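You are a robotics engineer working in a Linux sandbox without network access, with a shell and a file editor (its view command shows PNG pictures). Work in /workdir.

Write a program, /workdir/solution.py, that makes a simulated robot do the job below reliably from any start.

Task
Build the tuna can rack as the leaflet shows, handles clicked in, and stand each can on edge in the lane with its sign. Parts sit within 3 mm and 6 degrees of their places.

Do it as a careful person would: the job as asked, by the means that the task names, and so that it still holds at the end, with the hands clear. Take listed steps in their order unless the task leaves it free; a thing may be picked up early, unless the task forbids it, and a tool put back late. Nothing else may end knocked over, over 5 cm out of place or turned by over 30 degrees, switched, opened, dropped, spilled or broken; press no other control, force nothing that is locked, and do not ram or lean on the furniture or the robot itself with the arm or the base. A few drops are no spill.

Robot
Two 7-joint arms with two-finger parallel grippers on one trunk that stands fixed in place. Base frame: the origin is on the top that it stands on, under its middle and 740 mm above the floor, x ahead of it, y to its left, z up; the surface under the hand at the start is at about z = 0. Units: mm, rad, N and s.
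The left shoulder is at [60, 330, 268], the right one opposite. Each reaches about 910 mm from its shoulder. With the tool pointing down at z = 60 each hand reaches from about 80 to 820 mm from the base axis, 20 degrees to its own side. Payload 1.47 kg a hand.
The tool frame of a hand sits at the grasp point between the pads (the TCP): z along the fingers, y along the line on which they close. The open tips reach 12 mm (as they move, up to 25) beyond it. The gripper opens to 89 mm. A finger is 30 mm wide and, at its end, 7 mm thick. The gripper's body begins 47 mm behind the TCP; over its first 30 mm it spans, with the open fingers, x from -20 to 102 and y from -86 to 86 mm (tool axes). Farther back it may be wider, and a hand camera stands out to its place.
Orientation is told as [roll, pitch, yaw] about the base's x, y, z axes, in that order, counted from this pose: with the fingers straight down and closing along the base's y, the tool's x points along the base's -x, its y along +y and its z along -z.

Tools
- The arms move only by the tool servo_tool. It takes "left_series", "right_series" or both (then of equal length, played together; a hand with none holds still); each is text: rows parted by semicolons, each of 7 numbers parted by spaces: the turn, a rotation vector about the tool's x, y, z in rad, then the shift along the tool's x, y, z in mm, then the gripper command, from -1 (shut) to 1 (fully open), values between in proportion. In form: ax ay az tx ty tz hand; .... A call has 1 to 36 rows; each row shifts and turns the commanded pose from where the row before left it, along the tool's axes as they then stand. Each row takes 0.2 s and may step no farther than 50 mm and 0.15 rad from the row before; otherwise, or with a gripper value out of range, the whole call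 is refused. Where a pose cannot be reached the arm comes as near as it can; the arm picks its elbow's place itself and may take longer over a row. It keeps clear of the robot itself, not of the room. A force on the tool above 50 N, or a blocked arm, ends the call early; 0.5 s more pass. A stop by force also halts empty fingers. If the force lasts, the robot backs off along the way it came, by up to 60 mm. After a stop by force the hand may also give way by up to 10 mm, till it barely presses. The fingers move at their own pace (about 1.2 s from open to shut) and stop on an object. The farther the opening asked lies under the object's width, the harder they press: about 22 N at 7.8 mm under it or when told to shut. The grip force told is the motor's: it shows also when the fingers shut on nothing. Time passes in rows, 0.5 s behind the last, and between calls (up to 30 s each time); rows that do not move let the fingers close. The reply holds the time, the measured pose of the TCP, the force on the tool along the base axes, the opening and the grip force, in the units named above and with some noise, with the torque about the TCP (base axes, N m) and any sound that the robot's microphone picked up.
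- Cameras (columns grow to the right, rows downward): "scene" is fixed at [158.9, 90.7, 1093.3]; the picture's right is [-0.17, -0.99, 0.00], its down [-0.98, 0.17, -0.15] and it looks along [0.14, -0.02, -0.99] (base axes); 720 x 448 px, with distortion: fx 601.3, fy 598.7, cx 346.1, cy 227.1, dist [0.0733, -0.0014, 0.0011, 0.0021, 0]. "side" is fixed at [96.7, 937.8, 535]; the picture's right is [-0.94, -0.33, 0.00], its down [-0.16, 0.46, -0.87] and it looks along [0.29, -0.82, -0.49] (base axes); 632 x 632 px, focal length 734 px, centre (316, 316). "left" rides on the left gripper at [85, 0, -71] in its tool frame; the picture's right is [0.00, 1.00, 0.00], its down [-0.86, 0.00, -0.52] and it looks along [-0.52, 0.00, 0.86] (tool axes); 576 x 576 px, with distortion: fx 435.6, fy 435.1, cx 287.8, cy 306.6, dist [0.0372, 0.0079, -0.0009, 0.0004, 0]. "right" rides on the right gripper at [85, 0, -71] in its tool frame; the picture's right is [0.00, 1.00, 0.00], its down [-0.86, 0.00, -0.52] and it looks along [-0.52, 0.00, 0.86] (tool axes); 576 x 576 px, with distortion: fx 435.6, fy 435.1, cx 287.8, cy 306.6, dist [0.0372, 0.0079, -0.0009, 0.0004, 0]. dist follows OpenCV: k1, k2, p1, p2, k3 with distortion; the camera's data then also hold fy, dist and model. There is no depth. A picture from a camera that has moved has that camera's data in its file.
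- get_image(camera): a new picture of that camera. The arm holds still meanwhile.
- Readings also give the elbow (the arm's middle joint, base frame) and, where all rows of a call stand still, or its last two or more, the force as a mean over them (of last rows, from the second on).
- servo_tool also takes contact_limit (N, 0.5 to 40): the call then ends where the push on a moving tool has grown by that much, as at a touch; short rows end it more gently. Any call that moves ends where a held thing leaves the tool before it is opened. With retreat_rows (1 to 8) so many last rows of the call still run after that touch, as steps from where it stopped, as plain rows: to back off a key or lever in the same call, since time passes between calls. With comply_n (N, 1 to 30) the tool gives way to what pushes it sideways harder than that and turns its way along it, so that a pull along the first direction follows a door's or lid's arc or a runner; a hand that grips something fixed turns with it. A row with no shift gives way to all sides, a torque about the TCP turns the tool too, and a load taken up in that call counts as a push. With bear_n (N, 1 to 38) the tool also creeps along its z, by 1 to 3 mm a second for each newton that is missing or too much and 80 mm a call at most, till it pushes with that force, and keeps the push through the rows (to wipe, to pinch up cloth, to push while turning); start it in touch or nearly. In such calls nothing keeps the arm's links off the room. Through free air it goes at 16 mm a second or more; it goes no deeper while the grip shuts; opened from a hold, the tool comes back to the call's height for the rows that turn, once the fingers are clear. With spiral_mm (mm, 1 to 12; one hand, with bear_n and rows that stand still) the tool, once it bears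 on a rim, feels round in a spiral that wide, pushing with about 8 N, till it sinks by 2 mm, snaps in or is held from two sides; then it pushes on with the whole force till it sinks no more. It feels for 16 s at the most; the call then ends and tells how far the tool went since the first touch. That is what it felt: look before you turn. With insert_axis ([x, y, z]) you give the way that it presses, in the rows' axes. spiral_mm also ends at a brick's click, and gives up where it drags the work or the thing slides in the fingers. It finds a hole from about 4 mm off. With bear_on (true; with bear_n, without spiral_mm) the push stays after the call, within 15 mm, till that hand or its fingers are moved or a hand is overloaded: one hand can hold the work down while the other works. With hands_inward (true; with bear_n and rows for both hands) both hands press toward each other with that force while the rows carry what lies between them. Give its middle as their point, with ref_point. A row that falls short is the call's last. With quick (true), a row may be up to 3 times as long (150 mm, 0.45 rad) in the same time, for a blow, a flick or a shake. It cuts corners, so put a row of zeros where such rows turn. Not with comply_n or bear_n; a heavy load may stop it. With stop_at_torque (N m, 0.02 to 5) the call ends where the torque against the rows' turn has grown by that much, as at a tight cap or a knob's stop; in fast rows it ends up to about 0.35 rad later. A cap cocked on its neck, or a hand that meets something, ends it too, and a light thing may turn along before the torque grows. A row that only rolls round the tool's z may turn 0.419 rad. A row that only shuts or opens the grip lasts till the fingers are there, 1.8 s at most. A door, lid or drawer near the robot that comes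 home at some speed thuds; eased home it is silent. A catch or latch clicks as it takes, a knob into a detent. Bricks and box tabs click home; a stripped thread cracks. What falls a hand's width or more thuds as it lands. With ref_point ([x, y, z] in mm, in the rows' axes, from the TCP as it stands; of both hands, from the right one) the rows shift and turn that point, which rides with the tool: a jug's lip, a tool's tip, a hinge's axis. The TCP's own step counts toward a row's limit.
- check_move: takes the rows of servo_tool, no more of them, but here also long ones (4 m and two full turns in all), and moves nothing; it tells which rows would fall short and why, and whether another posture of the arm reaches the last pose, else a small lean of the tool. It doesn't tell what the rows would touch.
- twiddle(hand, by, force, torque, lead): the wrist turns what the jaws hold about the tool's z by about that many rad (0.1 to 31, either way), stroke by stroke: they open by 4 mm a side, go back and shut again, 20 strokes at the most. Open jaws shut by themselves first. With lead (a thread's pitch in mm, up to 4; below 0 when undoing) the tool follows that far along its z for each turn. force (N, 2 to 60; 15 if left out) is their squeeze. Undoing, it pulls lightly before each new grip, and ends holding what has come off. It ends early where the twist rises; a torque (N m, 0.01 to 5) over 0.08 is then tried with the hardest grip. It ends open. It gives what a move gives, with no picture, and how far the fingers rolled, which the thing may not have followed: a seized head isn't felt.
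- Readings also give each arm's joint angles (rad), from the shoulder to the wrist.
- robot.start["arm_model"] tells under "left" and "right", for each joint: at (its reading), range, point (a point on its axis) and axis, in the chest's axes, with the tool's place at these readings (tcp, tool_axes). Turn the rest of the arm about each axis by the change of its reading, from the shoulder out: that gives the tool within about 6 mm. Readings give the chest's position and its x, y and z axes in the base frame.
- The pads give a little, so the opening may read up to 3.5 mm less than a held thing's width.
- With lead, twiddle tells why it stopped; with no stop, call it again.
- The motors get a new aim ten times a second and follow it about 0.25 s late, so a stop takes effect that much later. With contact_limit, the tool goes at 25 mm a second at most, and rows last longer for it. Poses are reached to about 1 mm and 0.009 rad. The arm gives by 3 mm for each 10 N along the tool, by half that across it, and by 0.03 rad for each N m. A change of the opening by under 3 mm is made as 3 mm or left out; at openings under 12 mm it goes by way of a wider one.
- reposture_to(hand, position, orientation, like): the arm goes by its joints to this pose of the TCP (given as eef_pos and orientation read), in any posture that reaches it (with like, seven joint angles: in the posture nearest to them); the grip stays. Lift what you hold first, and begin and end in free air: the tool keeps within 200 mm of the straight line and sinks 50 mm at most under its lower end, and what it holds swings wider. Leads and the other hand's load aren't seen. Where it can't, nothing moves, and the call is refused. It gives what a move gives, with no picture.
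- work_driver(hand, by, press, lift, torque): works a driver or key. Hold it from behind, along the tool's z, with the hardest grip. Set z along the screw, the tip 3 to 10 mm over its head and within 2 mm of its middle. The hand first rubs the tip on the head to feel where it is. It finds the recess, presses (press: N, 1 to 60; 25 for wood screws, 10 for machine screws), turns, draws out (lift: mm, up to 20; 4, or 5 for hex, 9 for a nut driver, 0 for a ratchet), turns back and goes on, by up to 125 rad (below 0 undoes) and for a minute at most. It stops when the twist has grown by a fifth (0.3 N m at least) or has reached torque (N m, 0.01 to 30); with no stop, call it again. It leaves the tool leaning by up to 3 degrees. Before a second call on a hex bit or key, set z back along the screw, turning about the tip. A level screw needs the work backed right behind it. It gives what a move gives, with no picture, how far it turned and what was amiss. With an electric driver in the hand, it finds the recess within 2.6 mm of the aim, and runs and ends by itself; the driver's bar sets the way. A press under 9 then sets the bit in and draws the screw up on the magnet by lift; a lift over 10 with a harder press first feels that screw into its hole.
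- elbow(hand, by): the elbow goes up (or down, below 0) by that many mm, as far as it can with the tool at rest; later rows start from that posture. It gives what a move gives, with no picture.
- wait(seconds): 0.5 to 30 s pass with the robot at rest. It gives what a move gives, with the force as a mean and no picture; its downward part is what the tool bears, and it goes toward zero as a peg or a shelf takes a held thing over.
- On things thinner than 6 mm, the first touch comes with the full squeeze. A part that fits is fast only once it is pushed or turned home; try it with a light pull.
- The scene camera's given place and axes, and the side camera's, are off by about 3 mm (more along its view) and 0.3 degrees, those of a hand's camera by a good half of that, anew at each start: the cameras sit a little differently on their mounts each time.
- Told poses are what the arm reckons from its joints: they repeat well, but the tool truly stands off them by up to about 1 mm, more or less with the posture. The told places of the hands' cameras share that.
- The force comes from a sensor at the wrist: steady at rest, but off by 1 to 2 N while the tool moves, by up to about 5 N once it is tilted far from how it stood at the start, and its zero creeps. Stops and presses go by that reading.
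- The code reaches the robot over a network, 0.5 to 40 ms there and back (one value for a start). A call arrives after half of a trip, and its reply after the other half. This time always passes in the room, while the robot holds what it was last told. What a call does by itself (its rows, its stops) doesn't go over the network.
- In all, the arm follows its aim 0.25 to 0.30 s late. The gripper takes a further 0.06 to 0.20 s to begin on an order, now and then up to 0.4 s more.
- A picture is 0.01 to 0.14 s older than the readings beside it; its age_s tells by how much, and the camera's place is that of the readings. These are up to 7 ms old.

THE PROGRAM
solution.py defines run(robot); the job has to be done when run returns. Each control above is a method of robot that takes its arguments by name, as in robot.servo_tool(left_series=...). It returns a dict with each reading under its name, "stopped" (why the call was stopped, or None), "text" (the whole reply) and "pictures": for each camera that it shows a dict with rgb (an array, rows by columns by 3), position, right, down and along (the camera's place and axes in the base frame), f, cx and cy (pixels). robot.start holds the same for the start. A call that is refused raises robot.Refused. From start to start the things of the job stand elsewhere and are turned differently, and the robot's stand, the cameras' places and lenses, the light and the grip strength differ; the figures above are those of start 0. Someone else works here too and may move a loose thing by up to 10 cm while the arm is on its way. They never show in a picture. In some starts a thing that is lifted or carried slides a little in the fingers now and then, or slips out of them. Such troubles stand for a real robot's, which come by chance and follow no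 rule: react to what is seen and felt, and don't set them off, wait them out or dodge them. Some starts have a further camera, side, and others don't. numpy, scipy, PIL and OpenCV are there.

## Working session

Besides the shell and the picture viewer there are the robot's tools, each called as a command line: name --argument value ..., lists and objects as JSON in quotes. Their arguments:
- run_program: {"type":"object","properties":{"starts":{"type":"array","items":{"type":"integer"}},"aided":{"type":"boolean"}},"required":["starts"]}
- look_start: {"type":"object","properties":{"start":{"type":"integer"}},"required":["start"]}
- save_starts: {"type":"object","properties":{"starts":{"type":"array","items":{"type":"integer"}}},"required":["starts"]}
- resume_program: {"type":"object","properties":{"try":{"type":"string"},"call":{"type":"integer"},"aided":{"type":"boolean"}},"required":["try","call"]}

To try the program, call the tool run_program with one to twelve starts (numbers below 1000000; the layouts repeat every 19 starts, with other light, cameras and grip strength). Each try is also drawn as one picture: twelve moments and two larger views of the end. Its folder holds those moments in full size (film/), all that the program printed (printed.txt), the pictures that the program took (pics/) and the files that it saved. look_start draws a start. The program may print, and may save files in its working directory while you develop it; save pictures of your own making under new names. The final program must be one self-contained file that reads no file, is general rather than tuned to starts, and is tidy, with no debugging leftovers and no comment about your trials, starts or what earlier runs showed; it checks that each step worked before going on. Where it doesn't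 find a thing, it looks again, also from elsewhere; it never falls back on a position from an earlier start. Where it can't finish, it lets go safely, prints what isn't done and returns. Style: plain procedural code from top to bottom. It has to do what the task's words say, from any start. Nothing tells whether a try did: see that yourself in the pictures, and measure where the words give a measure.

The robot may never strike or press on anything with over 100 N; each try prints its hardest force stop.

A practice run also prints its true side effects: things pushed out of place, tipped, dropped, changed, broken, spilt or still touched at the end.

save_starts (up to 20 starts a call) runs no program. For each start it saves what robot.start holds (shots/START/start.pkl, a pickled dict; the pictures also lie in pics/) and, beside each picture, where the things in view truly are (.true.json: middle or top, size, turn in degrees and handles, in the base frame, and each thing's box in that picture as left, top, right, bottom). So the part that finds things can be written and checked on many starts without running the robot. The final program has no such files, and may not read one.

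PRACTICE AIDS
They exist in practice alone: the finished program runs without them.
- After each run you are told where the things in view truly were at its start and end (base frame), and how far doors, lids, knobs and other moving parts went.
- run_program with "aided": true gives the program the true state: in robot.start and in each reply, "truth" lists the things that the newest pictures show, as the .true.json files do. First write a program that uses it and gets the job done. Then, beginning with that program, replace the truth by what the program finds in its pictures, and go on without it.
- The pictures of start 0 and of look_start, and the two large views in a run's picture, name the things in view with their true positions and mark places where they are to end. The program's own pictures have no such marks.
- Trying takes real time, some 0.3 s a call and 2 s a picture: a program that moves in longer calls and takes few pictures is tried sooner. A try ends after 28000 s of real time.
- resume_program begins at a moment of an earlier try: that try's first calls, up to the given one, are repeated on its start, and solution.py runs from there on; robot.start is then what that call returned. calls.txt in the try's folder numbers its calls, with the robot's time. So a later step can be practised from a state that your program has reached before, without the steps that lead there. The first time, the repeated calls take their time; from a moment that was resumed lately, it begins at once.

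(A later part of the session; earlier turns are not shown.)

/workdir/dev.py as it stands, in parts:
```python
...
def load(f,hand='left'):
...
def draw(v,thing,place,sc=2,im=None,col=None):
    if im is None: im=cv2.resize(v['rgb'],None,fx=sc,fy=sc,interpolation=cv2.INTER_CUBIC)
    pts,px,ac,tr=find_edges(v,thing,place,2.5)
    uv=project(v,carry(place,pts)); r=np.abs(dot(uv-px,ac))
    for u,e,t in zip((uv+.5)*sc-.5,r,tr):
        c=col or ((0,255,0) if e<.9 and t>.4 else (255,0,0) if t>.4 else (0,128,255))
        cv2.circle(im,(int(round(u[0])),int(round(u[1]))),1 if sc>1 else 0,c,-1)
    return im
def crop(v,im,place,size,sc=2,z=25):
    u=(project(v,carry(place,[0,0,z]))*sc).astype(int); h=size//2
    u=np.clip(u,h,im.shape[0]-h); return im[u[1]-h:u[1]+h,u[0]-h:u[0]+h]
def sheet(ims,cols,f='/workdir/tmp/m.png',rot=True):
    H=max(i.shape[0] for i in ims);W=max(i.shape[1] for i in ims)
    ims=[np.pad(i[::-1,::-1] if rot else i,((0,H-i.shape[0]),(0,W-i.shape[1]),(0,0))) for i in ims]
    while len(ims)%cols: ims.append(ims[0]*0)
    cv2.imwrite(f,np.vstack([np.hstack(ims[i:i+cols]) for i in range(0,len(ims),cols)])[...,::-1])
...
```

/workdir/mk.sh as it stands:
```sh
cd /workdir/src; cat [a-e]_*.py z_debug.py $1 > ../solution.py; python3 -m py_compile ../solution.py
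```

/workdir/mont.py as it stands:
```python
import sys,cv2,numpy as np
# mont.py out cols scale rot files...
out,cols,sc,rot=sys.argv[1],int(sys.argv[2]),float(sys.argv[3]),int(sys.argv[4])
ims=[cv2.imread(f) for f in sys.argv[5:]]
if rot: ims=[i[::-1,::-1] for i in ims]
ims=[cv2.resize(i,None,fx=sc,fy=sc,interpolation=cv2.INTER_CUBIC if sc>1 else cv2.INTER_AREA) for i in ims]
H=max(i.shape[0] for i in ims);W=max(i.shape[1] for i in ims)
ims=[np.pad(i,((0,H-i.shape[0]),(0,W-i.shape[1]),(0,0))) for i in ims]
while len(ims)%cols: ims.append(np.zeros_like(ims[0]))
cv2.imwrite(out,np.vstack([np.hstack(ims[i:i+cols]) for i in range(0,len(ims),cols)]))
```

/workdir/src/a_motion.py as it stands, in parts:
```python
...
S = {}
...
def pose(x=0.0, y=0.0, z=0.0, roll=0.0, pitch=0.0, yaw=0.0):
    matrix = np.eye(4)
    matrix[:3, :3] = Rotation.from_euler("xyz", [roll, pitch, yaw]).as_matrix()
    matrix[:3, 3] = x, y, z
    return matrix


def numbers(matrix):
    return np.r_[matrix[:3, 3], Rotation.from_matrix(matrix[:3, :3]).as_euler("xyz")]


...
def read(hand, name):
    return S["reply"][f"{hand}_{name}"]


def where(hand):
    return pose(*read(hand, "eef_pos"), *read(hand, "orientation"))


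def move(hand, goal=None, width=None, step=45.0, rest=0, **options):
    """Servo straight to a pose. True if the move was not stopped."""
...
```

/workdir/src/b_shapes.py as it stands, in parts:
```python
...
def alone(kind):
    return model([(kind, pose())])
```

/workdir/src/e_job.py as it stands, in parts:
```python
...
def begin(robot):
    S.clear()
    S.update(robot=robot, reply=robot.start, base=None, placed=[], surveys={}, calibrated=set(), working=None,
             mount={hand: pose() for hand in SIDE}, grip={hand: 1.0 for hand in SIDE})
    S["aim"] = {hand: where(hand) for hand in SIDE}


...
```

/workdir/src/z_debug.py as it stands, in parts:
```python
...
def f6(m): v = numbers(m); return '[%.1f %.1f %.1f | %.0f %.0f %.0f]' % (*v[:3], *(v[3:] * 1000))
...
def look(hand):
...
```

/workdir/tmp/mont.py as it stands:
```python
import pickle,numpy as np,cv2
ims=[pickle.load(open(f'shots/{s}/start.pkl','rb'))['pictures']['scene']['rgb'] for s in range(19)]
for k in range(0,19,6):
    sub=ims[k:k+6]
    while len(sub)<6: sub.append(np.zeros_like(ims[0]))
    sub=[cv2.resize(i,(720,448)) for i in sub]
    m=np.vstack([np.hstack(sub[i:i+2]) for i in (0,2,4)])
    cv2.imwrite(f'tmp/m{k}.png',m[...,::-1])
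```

View /workdir/tmp/m.png

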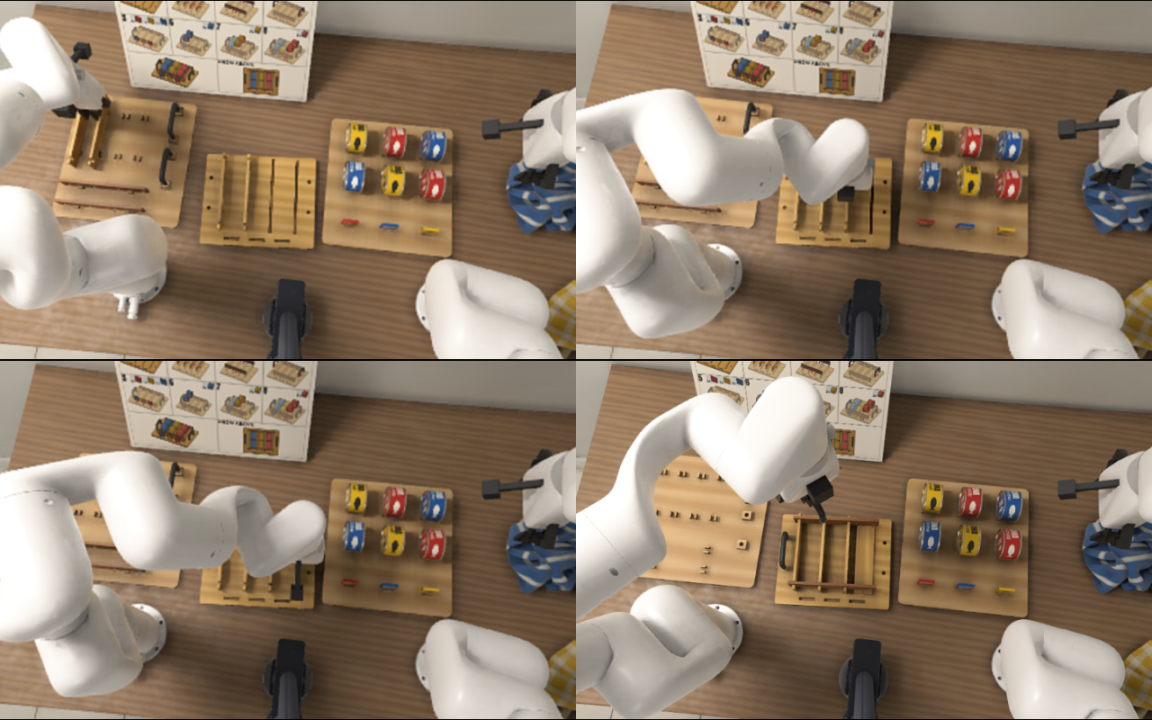

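```bash
cd /workdir; python3 - <<'EOF'
import pickle,glob
for f in sorted(glob.glob('runs/013_start21/v01[3-9].pkl')):
    p=pickle.load(open(f,'rb'))
    print(f[-8:],p['tag'],[(t['name'][:12],[round(x) for x in t['centre']],t['tilt']) for t in p['truth'] if 'panel' in t['name'] and t['centre'][1]<40 or 'base' in t['name']])
EOF
awk '/^PICK 4/,/^PICK 5/' runs/013_start21/log.txt | cut -c1-150 | sed -n '3,5p;14,40p'; python3 mont.py tmp/m.png 2 1 1 runs/013_start21/v014.png runs/013_start21/v016.png
```

```text
v013.pkl pick panel [('can rack bas', [248, 88, 7], 0)]
v014.pkl put panel [('can rack bas', [248, 88, 7], 0), ('lane panel', [264, 6, 80], 0)]
v015.pkl pick rail [('can rack bas', [247, 87, 7], 0), ('lane panel', [264, 6, 26], 0)]
v016.pkl put rail [('can rack bas', [247, 87, 7], 0), ('lane panel', [264, 6, 26], 0)]
v017.pkl pick rail [('can rack bas', [247, 87, 7], 0), ('lane panel', [263, 22, 17], 90)]
v018.pkl pick rail [('can rack bas', [247, 87, 7], 0), ('lane panel', [263, 22, 17], 90)]
v019.pkl pick rail [('can rack bas', [247, 87, 7], 0), ('lane panel', [263, 22, 17], 90)]
   t146.4 l [259.7 6.0 200.2 | -7 -2 56] off [0.4 0.0 0.2 | -7 -2 -2] F 0.3 0.0 0.1 T -0.03 0.04 0.0 w 13.9 0.1   
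   t150.4 l rp [194.5 462.7 200.0 | 0 0 -1572] [0.494, -0.766, -0.778, 2.583, 2.595, -1.208, -1.487]  w 13.9 
   t152.0 l [194.2 462.7 98.9 | 3 0 -1574] off [-0.0 -0.3 -0.1 | 3 0 -2] F 0.1 -0.1 -0.1 T -0.01 0.0 0.0 w 13.9 0.0   
   t165.7 l rp [187.0 76.6 200.0 | 0 0 1629] [1.082, -0.639, 0.021, 2.684, 0.016, 1.094, -0.419]  w 6.0 
   t167.2 l [186.5 77.1 98.0 | 2 4 1631] off [0.5 0.4 -0.0 | 2 4 2] F 0.1 -0.1 -0.7 T -0.01 0.01 0.0 w 6.0 27.6   
  look v016 left put rail
  held rail [7.2 -0.2 -38.0 | 0 -0 -1] moved [-0.1 -0.2 -0.0 | 0 -0 -1] share 0.40 truth-est -1.2 0.4 1.0 yaw 0.6 tilt 0
  base [247.5 86.9 14.1 | 1 -0 -1519] moved [0.8 -1.3 -0.2 | 4 -3 -7] share 0.72 truth-est -0.2 -0.5 -0.1 yaw 0.1 tilt 0
   t168.1 l [185.5 76.9 98.4 | 2 4 1621] off [0.5 -0.3 0.4 | 2 4 -2] F 0.0 -0.2 -0.4 T 0.02 -0.02 0.0 w 6.0 27.8   
  INSERT rail
   t169.0 l  rel [0.1 0.7 34.9 | 2 2 -2] off [0.2 0.6 -0.1 | 2 2 -2] F 0.0 0.3 -0.6 T -0.05 0.0 0.0 w 6.0 27.4 {'contact_limit': 15}  
   t172.2 l  rel [-0.3 -0.2 5.6 | 0 -3 -2] off [-0.4 -0.1 -0.0 | 0 -3 -2] F -0.3 0.0 0.2 T -0.06 -0.05 0.0 w 6.0 27.4 {'contact_limit': 10} TOUCH {'st
   t173.9 l  rel [1.3 0.3 35.1 | 0 -5 -2] off [0.1 0.3 0.1 | 0 -5 -2] F -0.1 0.0 -0.7 T -0.01 0.0 0.0 w 6.0 27.4 {'contact_limit': 15}  
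   t177.1 l  rel [1.2 -0.2 4.3 | 2 3 -3] off [0.4 -0.2 -0.0 | 2 3 -3] F -0.7 0.1 0.2 T -0.06 -0.03 -0.03 w 6.0 27.1 {'contact_limit': 10} TOUCH {'stop
   t178.9 l  rel [-1.5 -0.0 35.5 | 0 4 -2] off [-0.3 0.0 0.5 | 0 4 -2] F -0.6 -0.2 -1.1 T 0.03 -0.07 -0.01 w 6.0 27.0 {'contact_limit': 15}  
   t181.6 l  rel [-1.3 0.0 12.5 | 0 -3 -2] off [-0.4 0.0 -0.0 | 0 -3 -2] F -0.5 -0.1 0.9 T -0.02 -0.03 0.01 w 6.0 27.2 {'contact_limit': 10} TOUCH {'s
   t183.0 l  rel [0.5 1.1 34.4 | 0 -2 -0] off [0.4 0.1 -0.6 | 0 -2 -0] F -0.3 0.1 -0.8 T -0.03 -0.05 0.0 w 6.0 27.1 {'contact_limit': 15}  
   t186.1 l  rel [0.1 0.4 6.4 | -2 -7 -0] off [-0.2 -0.6 -0.0 | -2 -7 -0] F 0.1 -0.2 -0.1 T -0.01 -0.01 0.01 w 6.0 27.3 {'contact_limit': 10} TOUCH {'
   t187.8 l  rel [0.6 -0.6 34.9 | -3 2 -0] off [0.6 0.5 -0.1 | -3 2 -0] F 0.3 0.2 -0.7 T -0.04 0.02 -0.01 w 6.0 27.2 {'contact_limit': 15}  
   t191.2 l  rel [-0.3 -0.7 2.5 | -2 12 -0] off [0.1 0.3 0.0 | -2 12 -0] F -0.2 0.6 0.4 T -0.06 0.0 0.0 w 6.0 27.1 {'contact_limit': 10} TOUCH {'stopp
   t193.0 l  rel [2.5 -0.1 36.0 | -2 3 -0] off [0.6 0.0 1.0 | -2 3 -0] F 0.2 -0.2 -0.5 T 0.01 0.03 0.0 w 6.0 27.3 {'contact_limit': 15}  
   t196.2 l  rel [1.0 -0.8 0.1 | -2 16 -1] off [-0.4 -0.7 3.2 | -2 16 -1] F -0.9 1.4 6.1 T -0.3 -0.01 -0.04 w 6.0 27.2 {'contact_limit': 10}  
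  -> True
   t197.8 l [185.7 78.3 54.1 | -2 16 1622] off [-0.2 -0.6 3.1 | -2 16 -1] F -0.4 0.0 -0.4 T 0.0 -0.08 0.0 w 13.9 0.0   
   t198.9 l [185.3 78.4 82.1 | 0 4 1621] off [-0.0 -0.2 1.1 | 0 4 -2] F 0.3 -0.3 0.0 T 0.04 0.04 -0.01 w 13.9 0.1   
STATE 5 after call 133
PICK 5 rail None
```

View /workdir/tmp/m.png

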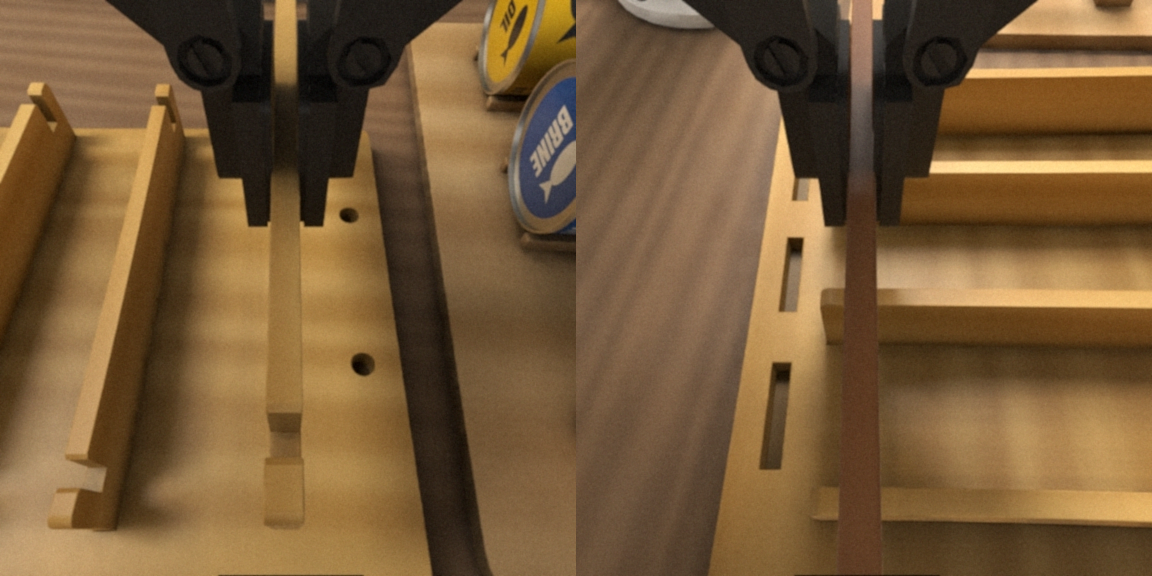

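```bash
cd /workdir; for s in 21 20 26; do echo == $s; awk '/INSERT rail/,/->/' runs/013_start$s/log.txt | grep -v "limit': 15" | sed -e 's/off \[[^]]*\]//' -e "s/{'contact_limit': 10}//" -e "s/'stopped in row//" -e 's/the force on the tool//' | cut -c1-260; done
```

```text
== 21
  INSERT rail
   t172.2 l  rel [-0.3 -0.2 5.6 | 0 -3 -2]  F -0.3 0.0 0.2 T -0.06 -0.05 0.0 w 6.0 27.4  TOUCH { 13 (left hand)': " changed by as much as was asked; the commanded pose now lies on the row's line, as far along as the tool got"}
   t177.1 l  rel [1.2 -0.2 4.3 | 2 3 -3]  F -0.7 0.1 0.2 T -0.06 -0.03 -0.03 w 6.0 27.1  TOUCH { 13 (left hand)': " changed by as much as was asked; the commanded pose now lies on the row's line, as far along as the tool got"}
   t181.6 l  rel [-1.3 0.0 12.5 | 0 -3 -2]  F -0.5 -0.1 0.9 T -0.02 -0.03 0.01 w 6.0 27.2  TOUCH { 11 (left hand)': " changed by as much as was asked; the commanded pose now lies on the row's line, as far along as the tool got"}
   t186.1 l  rel [0.1 0.4 6.4 | -2 -7 -0]  F 0.1 -0.2 -0.1 T -0.01 -0.01 0.01 w 6.0 27.3  TOUCH { 13 (left hand)': " changed by as much as was asked; the commanded pose now lies on the row's line, as far along as the tool got"}
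   t191.2 l  rel [-0.3 -0.7 2.5 | -2 12 -0]  F -0.2 0.6 0.4 T -0.06 0.0 0.0 w 6.0 27.1  TOUCH { 13 (left hand)': " changed by as much as was asked; the commanded pose now lies on the row's line, as far along as the tool got"}
   t196.2 l  rel [1.0 -0.8 0.1 | -2 16 -1]  F -0.9 1.4 6.1 T -0.3 -0.01 -0.04 w 6.0 27.2   
  -> True
  INSERT rail
   t256.8 l  rel [0.3 0.0 1.8 | 2 5 -3]  F -0.2 0.3 -0.4 T 0.04 0.0 0.03 w 6.0 27.1  TOUCH { 13 (left hand)': " changed by as much as was asked; the commanded pose now lies on the row's line, as far along as the tool got"}
  -> True
== 20
  INSERT rail
   t170.7 l  rel [0.4 0.4 13.3 | 1 -5 -4]  F 0.0 -0.3 0.5 T -0.01 -0.02 0.02 w 5.9 23.3  TOUCH { 10 (left hand)': " changed by as much as was asked; the commanded pose now lies on the row's line, as far along as the tool got"}
   t174.7 l  rel [1.6 0.2 13.9 | 1 -0 -3]  F -0.3 0.1 0.9 T 0.0 -0.02 0.03 w 5.9 23.3  TOUCH { 10 (left hand)': " changed by as much as was asked; the commanded pose now lies on the row's line, as far along as the tool got"}
   t179.2 l  rel [-0.7 0.2 -0.2 | 1 -0 -3]  F -1.2 1.8 6.9 T 0.09 0.12 0.01 w 5.9 23.3   
  -> True
  INSERT rail
   t208.7 l  rel [0.3 -0.0 14.2 | -1 0 -4]  F -0.4 0.3 1.1 T 0.04 0.04 0.01 w 5.9 23.0  TOUCH { 10 (left hand)': " changed by as much as was asked; the commanded pose now lies on the row's line, as far along as the tool got"}
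   t212.7 l  rel [1.4 0.0 14.2 | 1 0 -4]  F 0.4 0.0 0.4 T 0.02 0.05 0.01 w 5.9 23.5  TOUCH { 10 (left hand)': " changed by as much as was asked; the commanded pose now lies on the row's line, as far along as the tool got"}
   t217.2 l  rel [-1.0 -0.1 0.1 | 1 0 -4]  F -3.1 2.0 8.2 T 0.04 0.06 0.0 w 5.9 23.5   
  -> True
== 26
  INSERT rail
   t175.3 l  rel [0.4 -0.0 0.1 | -1 0 0]  F -1.0 2.3 6.7 T 0.1 0.06 0.03 w 5.9 27.5   
  -> True
  INSERT rail
   t200.8 l  rel [-0.3 -0.2 13.9 | -0 1 -2]  F 0.1 0.0 1.5 T 0.04 0.09 -0.04 w 5.9 26.4  TOUCH { 10 (left hand)': " changed by as much as was asked; the commanded pose now lies on the row's line, as far along as the tool got"}
   t205.4 l  rel [1.3 -0.1 -0.1 | -2 1 -2]  F -0.7 1.0 7.3 T 0.04 0.05 0.01 w 5.9 27.2   
  -> True
```

```bash
cd /workdir; sed -n '115,124p' runs/013_start21/calls.txt; cat > src/ex7.py <<'EOF'

def run(robot):
    begin(robot)
    S['grip']['left'] = -1
    def show():
        for t in D['now']:
            if any(k in t['name'] for k in ('panel', 'rail', 'base')) and t['centre'][1] < 250: print(t['name'], t['centre'], t['yaw'], t['tilt'])
    look('left'); show()
    g = pose(120, -120, 120, yaw=np.radians(60))
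    move('right', pose(200, -200, 200, yaw=numbers(where('right'))[5]))
    move('right', pose(200, -200, 200, yaw=np.radians(80)))
    move('right', pose(175, -75, 70, pitch=-0.45, yaw=np.radians(80)), contact_limit=5, rest=2)
    print(S['reply']['stopped'], f6(where('right')))
    look('right'); show()
EOF
sh mk.sh ex7.py
```

```text
115 163.9 s reposture_to
116 165.7 s reposture_to
117 167.2 s servo_tool
118 167.3 s get_image
119 168.1 s servo_tool
120 169.0 s servo_tool
121 172.2 s servo_tool
122 173.9 s servo_tool
123 177.1 s servo_tool
124 178.9 s servo_tool
```

resume_program --try "013_start21" --call 121 --aided true

```text
start 21: the program ran to its end; ended at 187 s after 5 calls; force stops 0; side effects: cr rail1 is still touched; picture: runs/014_start21/film.png
truly, at the start (base frame, mm): can rack base middle [246.0, 87.0, 7.0], turned -86.0 degrees; lane panel middle [365.0, 510.0, 30.0], turned 0.0 degrees; lane panel middle [365.0, 465.0, 30.0], turned 0.0 degrees; lane panel middle [365.0, 420.0, 30.0], turned 0.0 degrees; lane panel middle [365.0, 375.0, 30.0], turned 0.0 degrees; cross rail middle [240.0, 430.0, 27.0], turned -90.0 degrees; cross rail middle [195.0, 430.0, 27.0], turned -90.0 degrees; brine sign middle [215.0, -200.0, 28.0], turned -90.0 degrees; brine tuna can middle [406.0, -285.0, 43.0], turned 180.0 degrees; brine tuna can middle [316.0, -115.0, 43.0], turned -180.0 degrees; oil sign middle [215.0, -285.0, 28.0], turned -90.0 degrees; oil tuna can middle [406.0, -115.0, 43.0], turned 180.0 degrees; oil tuna can middle [316.0, -200.0, 43.0], turned -180.0 degrees; chilli sign middle [215.0, -115.0, 28.0], turned -90.0 degrees; chilli tuna can middle [406.0, -200.0, 43.0], turned 180.0 degrees; chilli tuna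 can middle [316.0, -285.0, 43.0], turned -180.0 degrees
truly, at the end (base frame, mm): can rack base middle [247.0, 87.0, 7.0], turned -87.0 degrees; lane panel middle [264.0, 6.0, 26.0], turned -177.0 degrees; lane panel middle [260.0, 61.0, 26.0], turned 3.0 degrees; lane panel middle [255.0, 170.0, 26.0], turned 3.0 degrees; lane panel middle [257.0, 115.0, 26.0], turned 3.0 degrees; cross rail middle [240.0, 430.0, 27.0], turned -90.0 degrees; cross rail middle [185.0, 83.0, 47.0], turned 93.0 degrees; brine sign middle [215.0, -200.0, 28.0], turned -90.0 degrees; brine tuna can middle [406.0, -285.0, 43.0], turned 180.0 degrees; brine tuna can middle [316.0, -115.0, 43.0], turned -180.0 degrees; oil sign middle [215.0, -285.0, 28.0], turned -90.0 degrees; oil tuna can middle [406.0, -115.0, 43.0], turned 180.0 degrees; oil tuna can middle [316.0, -200.0, 43.0], turned -180.0 degrees; chilli sign middle [215.0, -115.0, 28.0], turned -90.0 degrees; chilli tuna can middle [406.0, -200.0, 43.0], turned 180.0 degrees; chilli tuna can middle [316.0, -285.0, 43.0], turned -180.0 degrees
can rack base [247.0, 87.0, 7.0] -87.0 0
lane panel [264.0, 6.0, 26.0] -177.0 0
lane panel [260.0, 60.0, 26.0] 3.0 1
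lane panel [255.0, 169.0, 26.0] 3.0 3
lane panel [258.0, 115.0, 26.0] 3.0 2
cross rail [185.0, 82.0, 47.0] 93.0 0
None [174.5 -75.2 70.3 | -0 -448 1400]
can rack base [247.0, 87.0, 7.0] -87.0 0
lane panel [264.0, 6.0, 26.0] -177.0 0
lane panel [260.0, 61.0, 26.0] 3.0 0
lane panel [255.0, 170.0, 26.0] 3.0 0
lane panel [257.0, 115.0, 26.0] 3.0 0
cross rail [185.0, 83.0, 47.0] 93.0 0
```

```bash
cd /workdir; python3 mont.py tmp/m.png 2 1.1 1 runs/014_start21/v001.png runs/014_start21/v002.png
```

```text
(no output)
```

View /workdir/tmp/m.png

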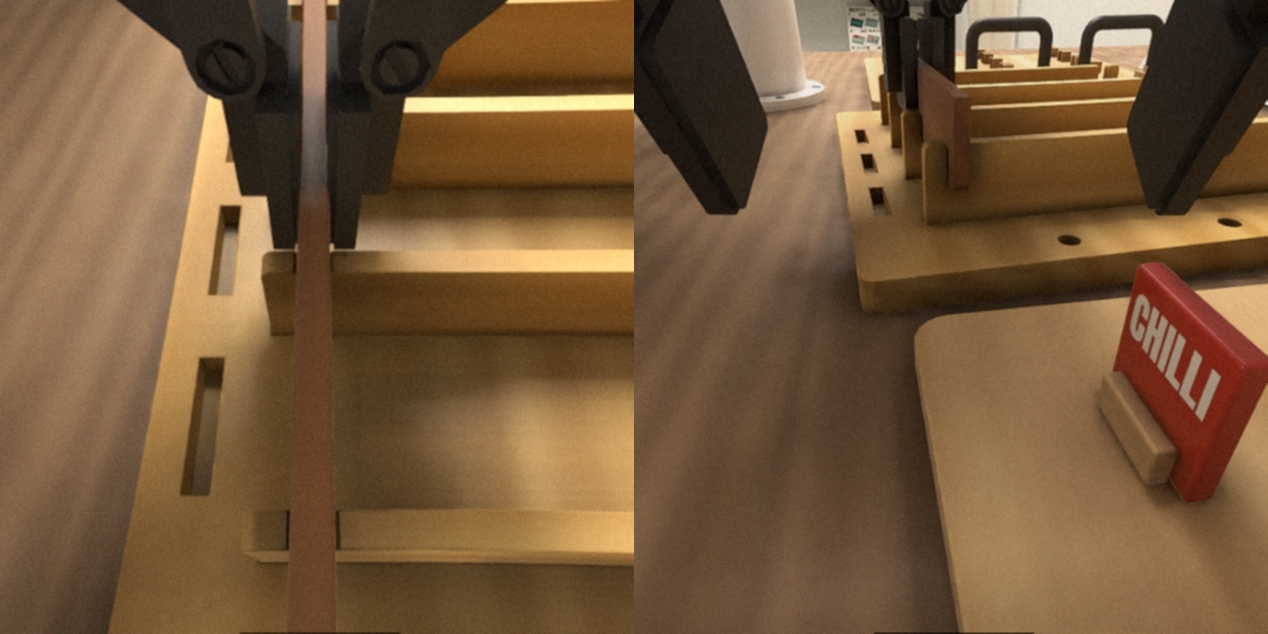

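```bash
cd /workdir; cat > src/ex7.py <<'EOF'

def run(robot):
    begin(robot)
    S['grip']['left'] = -1
    def show():
        print([(*t['centre'], t['tilt']) for t in D['now'] if any(k in t['name'] for k in ('panel', 'rail')) and t['centre'][1] < 250])
    g = S['aim']['left']
    move('left', g @ pose(0, -0.6, -19))
    g = S['aim']['left']
    for z in range(1, 13):
        move('left', g @ pose(z=-z), rest=2)
        print(16 - z, f6(inv(g) @ where('left')), read('left', 'wrist_force'), read('left', 'ft_torque'), read('left', 'gripper_width'), read('left', 'finger_force'), S['reply']['stopped'])
        if z % 3 == 0: look('left'); show()
EOF
sh mk.sh ex7.py
```

```text
(no output)
```

resume_program --try "013_start21" --call 120 --aided true

```text
start 21: the program ran to its end; ended at 184 s after 17 calls; force stops 0; side effects: cr rail1 is still touched; picture: runs/015_start21/film.png
truly, at the start (base frame, mm): can rack base middle [246.0, 87.0, 7.0], turned -86.0 degrees; lane panel middle [365.0, 510.0, 30.0], turned 0.0 degrees; lane panel middle [365.0, 465.0, 30.0], turned 0.0 degrees; lane panel middle [365.0, 420.0, 30.0], turned 0.0 degrees; lane panel middle [365.0, 375.0, 30.0], turned 0.0 degrees; cross rail middle [240.0, 430.0, 27.0], turned -90.0 degrees; cross rail middle [195.0, 430.0, 27.0], turned -90.0 degrees; brine sign middle [215.0, -200.0, 28.0], turned -90.0 degrees; brine tuna can middle [406.0, -285.0, 43.0], turned 180.0 degrees; brine tuna can middle [316.0, -115.0, 43.0], turned -180.0 degrees; oil sign middle [215.0, -285.0, 28.0], turned -90.0 degrees; oil tuna can middle [406.0, -115.0, 43.0], turned 180.0 degrees; oil tuna can middle [316.0, -200.0, 43.0], turned -180.0 degrees; chilli sign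 middle [215.0, -115.0, 28.0], turned -90.0 degrees; chilli tuna can middle [406.0, -200.0, 43.0], turned 180.0 degrees; chilli tuna can middle [316.0, -285.0, 43.0], turned -180.0 degrees
truly, at the end (base frame, mm): can rack base middle [247.0, 87.0, 7.0], turned -87.0 degrees; lane panel middle [264.0, 5.0, 26.0], turned -177.0 degrees; lane panel middle [261.0, 60.0, 26.0], turned 3.0 degrees; lane panel middle [255.0, 169.0, 26.0], turned 3.0 degrees; lane panel middle [258.0, 115.0, 26.0], turned 3.0 degrees; cross rail middle [240.0, 430.0, 27.0], turned -90.0 degrees; cross rail middle [185.0, 83.0, 37.0], turned 93.0 degrees; brine sign middle [215.0, -200.0, 28.0], turned -90.0 degrees; brine tuna can middle [406.0, -285.0, 43.0], turned 180.0 degrees; brine tuna can middle [316.0, -115.0, 43.0], turned -180.0 degrees; oil sign middle [215.0, -285.0, 28.0], turned -90.0 degrees; oil tuna can middle [406.0, -115.0, 43.0], turned 180.0 degrees; oil tuna can middle [316.0, -200.0, 43.0], turned -180.0 degrees; chilli sign middle [215.0, -115.0, 28.0], turned -90.0 degrees; chilli tuna can middle [406.0, -200.0, 43.0], turned 180.0 degrees; chilli tuna can middle [316.0, -285.0, 43.0], turned -180.0 degrees
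15 [-0.2 -0.5 -1.2 | -0 2 -0] [-0.3, 0.0, -0.3] [-0.01, -0.04, 0.0] 6.0 26.9 None
14 [-0.1 -0.3 -2.2 | -0 2 -0] [-0.1, 0.2, -0.3] [-0.04, -0.01, 0.0] 6.0 27.1 None
13 [-0.3 -0.4 -3.4 | -0 0 -0] [-0.3, 0.0, 0.0] [0.04, -0.03, 0.01] 6.0 26.7 None
[(264.0, 6.0, 26.0, 0), (261.0, 60.0, 26.0, 1), (255.0, 170.0, 26.0, 1), (258.0, 115.0, 26.0, 0), (185.0, 83.0, 46.0, 0)]
12 [-0.3 -0.3 -4.3 | -0 0 -0] [0.0, -0.1, -0.4] [0.01, 0.0, 0.0] 6.0 27.6 None
11 [-0.0 -0.4 -5.7 | -0 0 -0] [0.4, 0.0, 0.1] [0.0, 0.06, 0.01] 6.0 27.6 None
10 [-0.1 -0.4 -5.6 | -0 2 -0] [0.0, 0.3, -0.4] [-0.05, 0.01, 0.01] 6.0 27.2 None
[(264.0, 5.0, 26.0, 2), (261.0, 60.0, 26.0, 2), (255.0, 170.0, 26.0, 2), (258.0, 115.0, 26.0, 2), (185.0, 83.0, 44.0, 0)]
9 [-0.4 -0.4 -6.9 | -0 2 -0] [0.3, 0.1, -0.3] [-0.01, 0.04, 0.01] 6.0 26.9 None
8 [-0.4 -0.4 -8.0 | -0 2 -0] [0.3, 0.1, -0.4] [-0.03, 0.04, 0.0] 6.0 26.8 None
7 [-0.3 -0.5 -9.2 | -0 2 -0] [0.2, 0.1, -0.4] [-0.02, 0.03, 0.01] 6.0 26.7 None
[(264.0, 5.0, 26.0, 3), (261.0, 60.0, 26.0, 3), (255.0, 170.0, 26.0, 3), (258.0, 115.0, 26.0, 3), (185.0, 83.0, 40.0, 0)]
6 [-0.4 -0.5 -10.1 | -0 0 -0] [0.1, 0.2, 0.0] [-0.04, 0.01, 0.01] 6.0 27.3 None
5 [-0.3 -0.4 -11.1 | -0 0 -0] [-0.2, -0.3, -0.2] [0.04, -0.03, 0.01] 6.0 27.2 None
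4 [-0.1 -0.5 -12.5 | -0 0 -0] [0.4, 0.0, -0.1] [0.0, 0.06, 0.0] 6.0 27.5 None
[(264.0, 5.0, 26.0, 4), (261.0, 60.0, 26.0, 4), (255.0, 169.0, 26.0, 4), (258.0, 115.0, 26.0, 4), (185.0, 83.0, 37.0, 0)]
```

```bash
cd /workdir; sed -i 's/pose(0, -0.6, -19)/pose(-1.2, -0.6, -19)/' src/ex7.py; sh mk.sh ex7.py
```

```text
(no output)
```

resume_program --try "013_start21" --call 120 --aided true

```text
start 21: the program ran to its end; ended at 184 s after 17 calls; force stops 0; side effects: cr rail1 is still touched; picture: runs/016_start21/film.png
truly, at the start (base frame, mm): can rack base middle [246.0, 87.0, 7.0], turned -86.0 degrees; lane panel middle [365.0, 510.0, 30.0], turned 0.0 degrees; lane panel middle [365.0, 465.0, 30.0], turned 0.0 degrees; lane panel middle [365.0, 420.0, 30.0], turned 0.0 degrees; lane panel middle [365.0, 375.0, 30.0], turned 0.0 degrees; cross rail middle [240.0, 430.0, 27.0], turned -90.0 degrees; cross rail middle [195.0, 430.0, 27.0], turned -90.0 degrees; brine sign middle [215.0, -200.0, 28.0], turned -90.0 degrees; brine tuna can middle [406.0, -285.0, 43.0], turned 180.0 degrees; brine tuna can middle [316.0, -115.0, 43.0], turned -180.0 degrees; oil sign middle [215.0, -285.0, 28.0], turned -90.0 degrees; oil tuna can middle [406.0, -115.0, 43.0], turned 180.0 degrees; oil tuna can middle [316.0, -200.0, 43.0], turned -180.0 degrees; chilli sign middle [215.0, -115.0, 28.0], turned -90.0 degrees; chilli tuna can middle [406.0, -200.0, 43.0], turned 180.0 degrees; chilli tuna can middle [316.0, -285.0, 43.0], turned -180.0 degrees
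truly, at the end (base frame, mm): can rack base middle [247.0, 87.0, 7.0], turned -87.0 degrees; lane panel middle [264.0, 5.0, 26.0], turned -177.0 degrees; lane panel middle [261.0, 60.0, 26.0], turned 3.0 degrees; lane panel middle [255.0, 169.0, 26.0], turned 3.0 degrees; lane panel middle [258.0, 114.0, 26.0], turned 3.0 degrees; cross rail middle [240.0, 430.0, 27.0], turned -90.0 degrees; cross rail middle [186.0, 80.0, 47.0], turned 93.0 degrees; brine sign middle [215.0, -200.0, 28.0], turned -90.0 degrees; brine tuna can middle [406.0, -285.0, 43.0], turned 180.0 degrees; brine tuna can middle [316.0, -115.0, 43.0], turned -180.0 degrees; oil sign middle [215.0, -285.0, 28.0], turned -90.0 degrees; oil tuna can middle [406.0, -115.0, 43.0], turned 180.0 degrees; oil tuna can middle [316.0, -200.0, 43.0], turned -180.0 degrees; chilli sign middle [215.0, -115.0, 28.0], turned -90.0 degrees; chilli tuna can middle [406.0, -200.0, 43.0], turned 180.0 degrees; chilli tuna can middle [316.0, -285.0, 43.0], turned -180.0 degrees
15 [-0.0 -0.6 -1.5 | -0 2 -0] [-0.3, 0.1, -0.1] [-0.02, -0.04, 0.0] 6.0 26.9 None
14 [-0.1 -0.6 -1.5 | -0 2 -0] [0.1, 0.4, -0.2] [-0.06, 0.02, 0.0] 6.0 26.9 None
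13 [-0.5 -0.6 -2.5 | -0 -1 -0] [0.4, 0.2, 1.0] [0.07, 0.07, 0.01] 6.0 27.3 None
[(264.0, 6.0, 26.0, 0), (261.0, 61.0, 26.0, 0), (255.0, 170.0, 26.0, 0), (258.0, 115.0, 26.0, 0), (186.0, 82.0, 47.0, 0)]
12 [-0.6 -0.6 -2.5 | -0 -1 -0] [-0.2, 0.5, 3.0] [0.12, 0.04, 0.01] 6.0 27.0 None
11 [-0.9 -0.7 -2.5 | -0 -1 -0] [-0.6, 1.2, 6.2] [0.18, 0.09, 0.01] 6.0 27.3 None
10 [-1.0 -0.8 -2.6 | -0 -1 -0] [-1.3, 2.5, 8.5] [0.17, 0.08, 0.01] 6.0 27.1 None
[(264.0, 5.0, 26.0, 2), (261.0, 60.0, 26.0, 1), (255.0, 170.0, 26.0, 1), (258.0, 115.0, 26.0, 1), (186.0, 81.0, 47.0, 0)]
9 [-1.0 -0.9 -2.7 | -0 -1 -0] [-1.9, 1.8, 10.6] [0.24, 0.09, 0.02] 6.0 27.0 None
8 [-1.1 -1.0 -2.7 | -0 -1 -0] [-2.6, 2.7, 13.2] [0.24, 0.09, 0.04] 6.0 26.5 None
7 [-1.3 -1.1 -2.7 | 0 -1 1] [-3.2, 3.9, 16.0] [0.24, 0.14, 0.05] 6.0 27.0 None
[(264.0, 5.0, 26.0, 2), (261.0, 60.0, 26.0, 1), (255.0, 170.0, 26.0, 2), (258.0, 115.0, 26.0, 2), (186.0, 81.0, 47.0, 0)]
6 [-1.5 -1.2 -2.7 | 0 -1 1] [-4.0, 4.9, 18.8] [0.25, 0.16, 0.05] 6.0 26.8 None
5 [-2.0 -1.2 -2.4 | -2 -0 1] [-1.8, 6.0, 20.6] [0.28, 0.08, 0.04] 6.0 27.5 None
4 [-2.2 -1.3 -2.5 | 0 2 1] [-5.0, 4.9, 22.5] [0.21, 0.18, 0.05] 6.0 26.8 None
[(264.0, 5.0, 26.0, 4), (261.0, 60.0, 26.0, 3), (255.0, 169.0, 26.0, 4), (258.0, 114.0, 26.0, 4), (186.0, 80.0, 47.0, 0)]
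```

```bash
cd /workdir; python3 - <<'EOF'
import pickle
p=pickle.load(open('runs/014_start21/v001.pkl','rb')); print(p['hand'][:3,3])
EOF
cat runs/014_start21/calls.txt | tail -n 8; grep -n "t172.2" -B1 runs/013_start21/log.txt | cut -c1-120
```

```text
[185.7  75.5  67.5]
119 168.1 s servo_tool
120 169.0 s servo_tool
121 171.6 s servo_tool
122 171.6 s get_image
123 173.4 s servo_tool
124 178.6 s servo_tool
125 186.9 s servo_tool
126 186.9 s get_image
165-   t169.0 l  rel [0.1 0.7 34.9 | 2 2 -2] off [0.2 0.6 -0.1 | 2 2 -2] F 0.0 0.3 -0.6 T -0.05 0.0 0.0 w 6.0 27.4 {'con
166:   t172.2 l  rel [-0.3 -0.2 5.6 | 0 -3 -2] off [-0.4 -0.1 -0.0 | 0 -3 -2] F -0.3 0.0 0.2 T -0.06 -0.05 0.0 w 6.0 27.
```

```bash
cd /workdir; awk '/^PICK 9/,0' runs/013_start20/log.txt | cut -c1-170; cat > tmp/t5.py <<'EOF'
exec(open('/workdir/dev.py').read())
ims=[]
fs=[f[:-4] for f in sorted(glob.glob('runs/013_start2[06]/v*.pkl')) if 'sign' in pickle.load(open(f,'rb'))['tag']]
for f in fs:
    v=load(f); z=v['hand'][2,3]
    if z>140: continue
    ts=[t for t in v['truth'] if 'sign' in t['name']]
    t=min(ts,key=lambda t:norm(np.array(t['centre'])-v['hand'][:3,3]))
    if norm(np.array(t['centre'])-v['hand'][:3,3])>90: continue
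    P=pose(*t['centre'][:2],t['centre'][2]-18,yaw=np.radians(t['yaw']))
    print(f,v['tag'],t['size'],numbers(inv(v['hand'])@P))
    if len(ims)<4 and (len(ims)==0 or v['tag']!=last): ims.append(crop(v,draw(v,alone('sign'),P,4,col=(255,255,0)),P,600,4,20)); last=v['tag']
sheet(ims,2)
EOF
python3 tmp/t5.py
```

```text
PICK 9 sign yellow
  found sign yellow [215.7 -284.9 10.0 | 0 0 1572]
   t393.6 r [201.7 169.6 169.1 | 0 -5 1571] off [0.2 -0.2 -0.9 | -0 -5 1] F 0.4 0.1 0.7 T -0.03 0.05 0.01 w 14.0 0.0   
   t397.9 r rp [215.7 -284.9 170.0 | 0 0 1572] [-0.908, -0.749, 0.841, 2.569, -2.628, -1.124, -1.984] FAILED None w 14.0 
   t400.9 r rp [215.7 -284.9 170.0 | 0 0 -1570] [-0.864, -0.723, 0.792, 2.601, -2.649, -1.103, -1.236] FAILED None w 14.0 
runs/013_start20/v028 pick sign [34.0, 6.0, 36.0] [ -0.176   0.437 -90.802   0.004  -0.002   3.134]
runs/013_start20/v029 put sign [34.0, 6.0, 36.0] [  1.101   0.618 -39.998  -0.003  -0.      3.139]
runs/013_start26/v032 pick sign [34.0, 6.0, 36.0] [ -1.222   2.445 -91.204   0.003  -0.003   3.122]
runs/013_start26/v033 put sign [34.0, 6.0, 36.0] [ -2.474  -1.237 -40.693   0.002  -0.002   3.141]
runs/013_start26/v034 put sign [34.0, 6.0, 36.0] [ -2.851  -1.683 -41.197   0.002   0.      3.139]
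runs/013_start26/v035 put sign [34.0, 6.0, 36.0] [ -2.601  -1.363 -40.803   0.002   0.002   3.139]
runs/013_start26/v036 put sign [34.0, 6.0, 36.0] [ -3.014  -1.008 -40.6     0.      0.      3.137]
```

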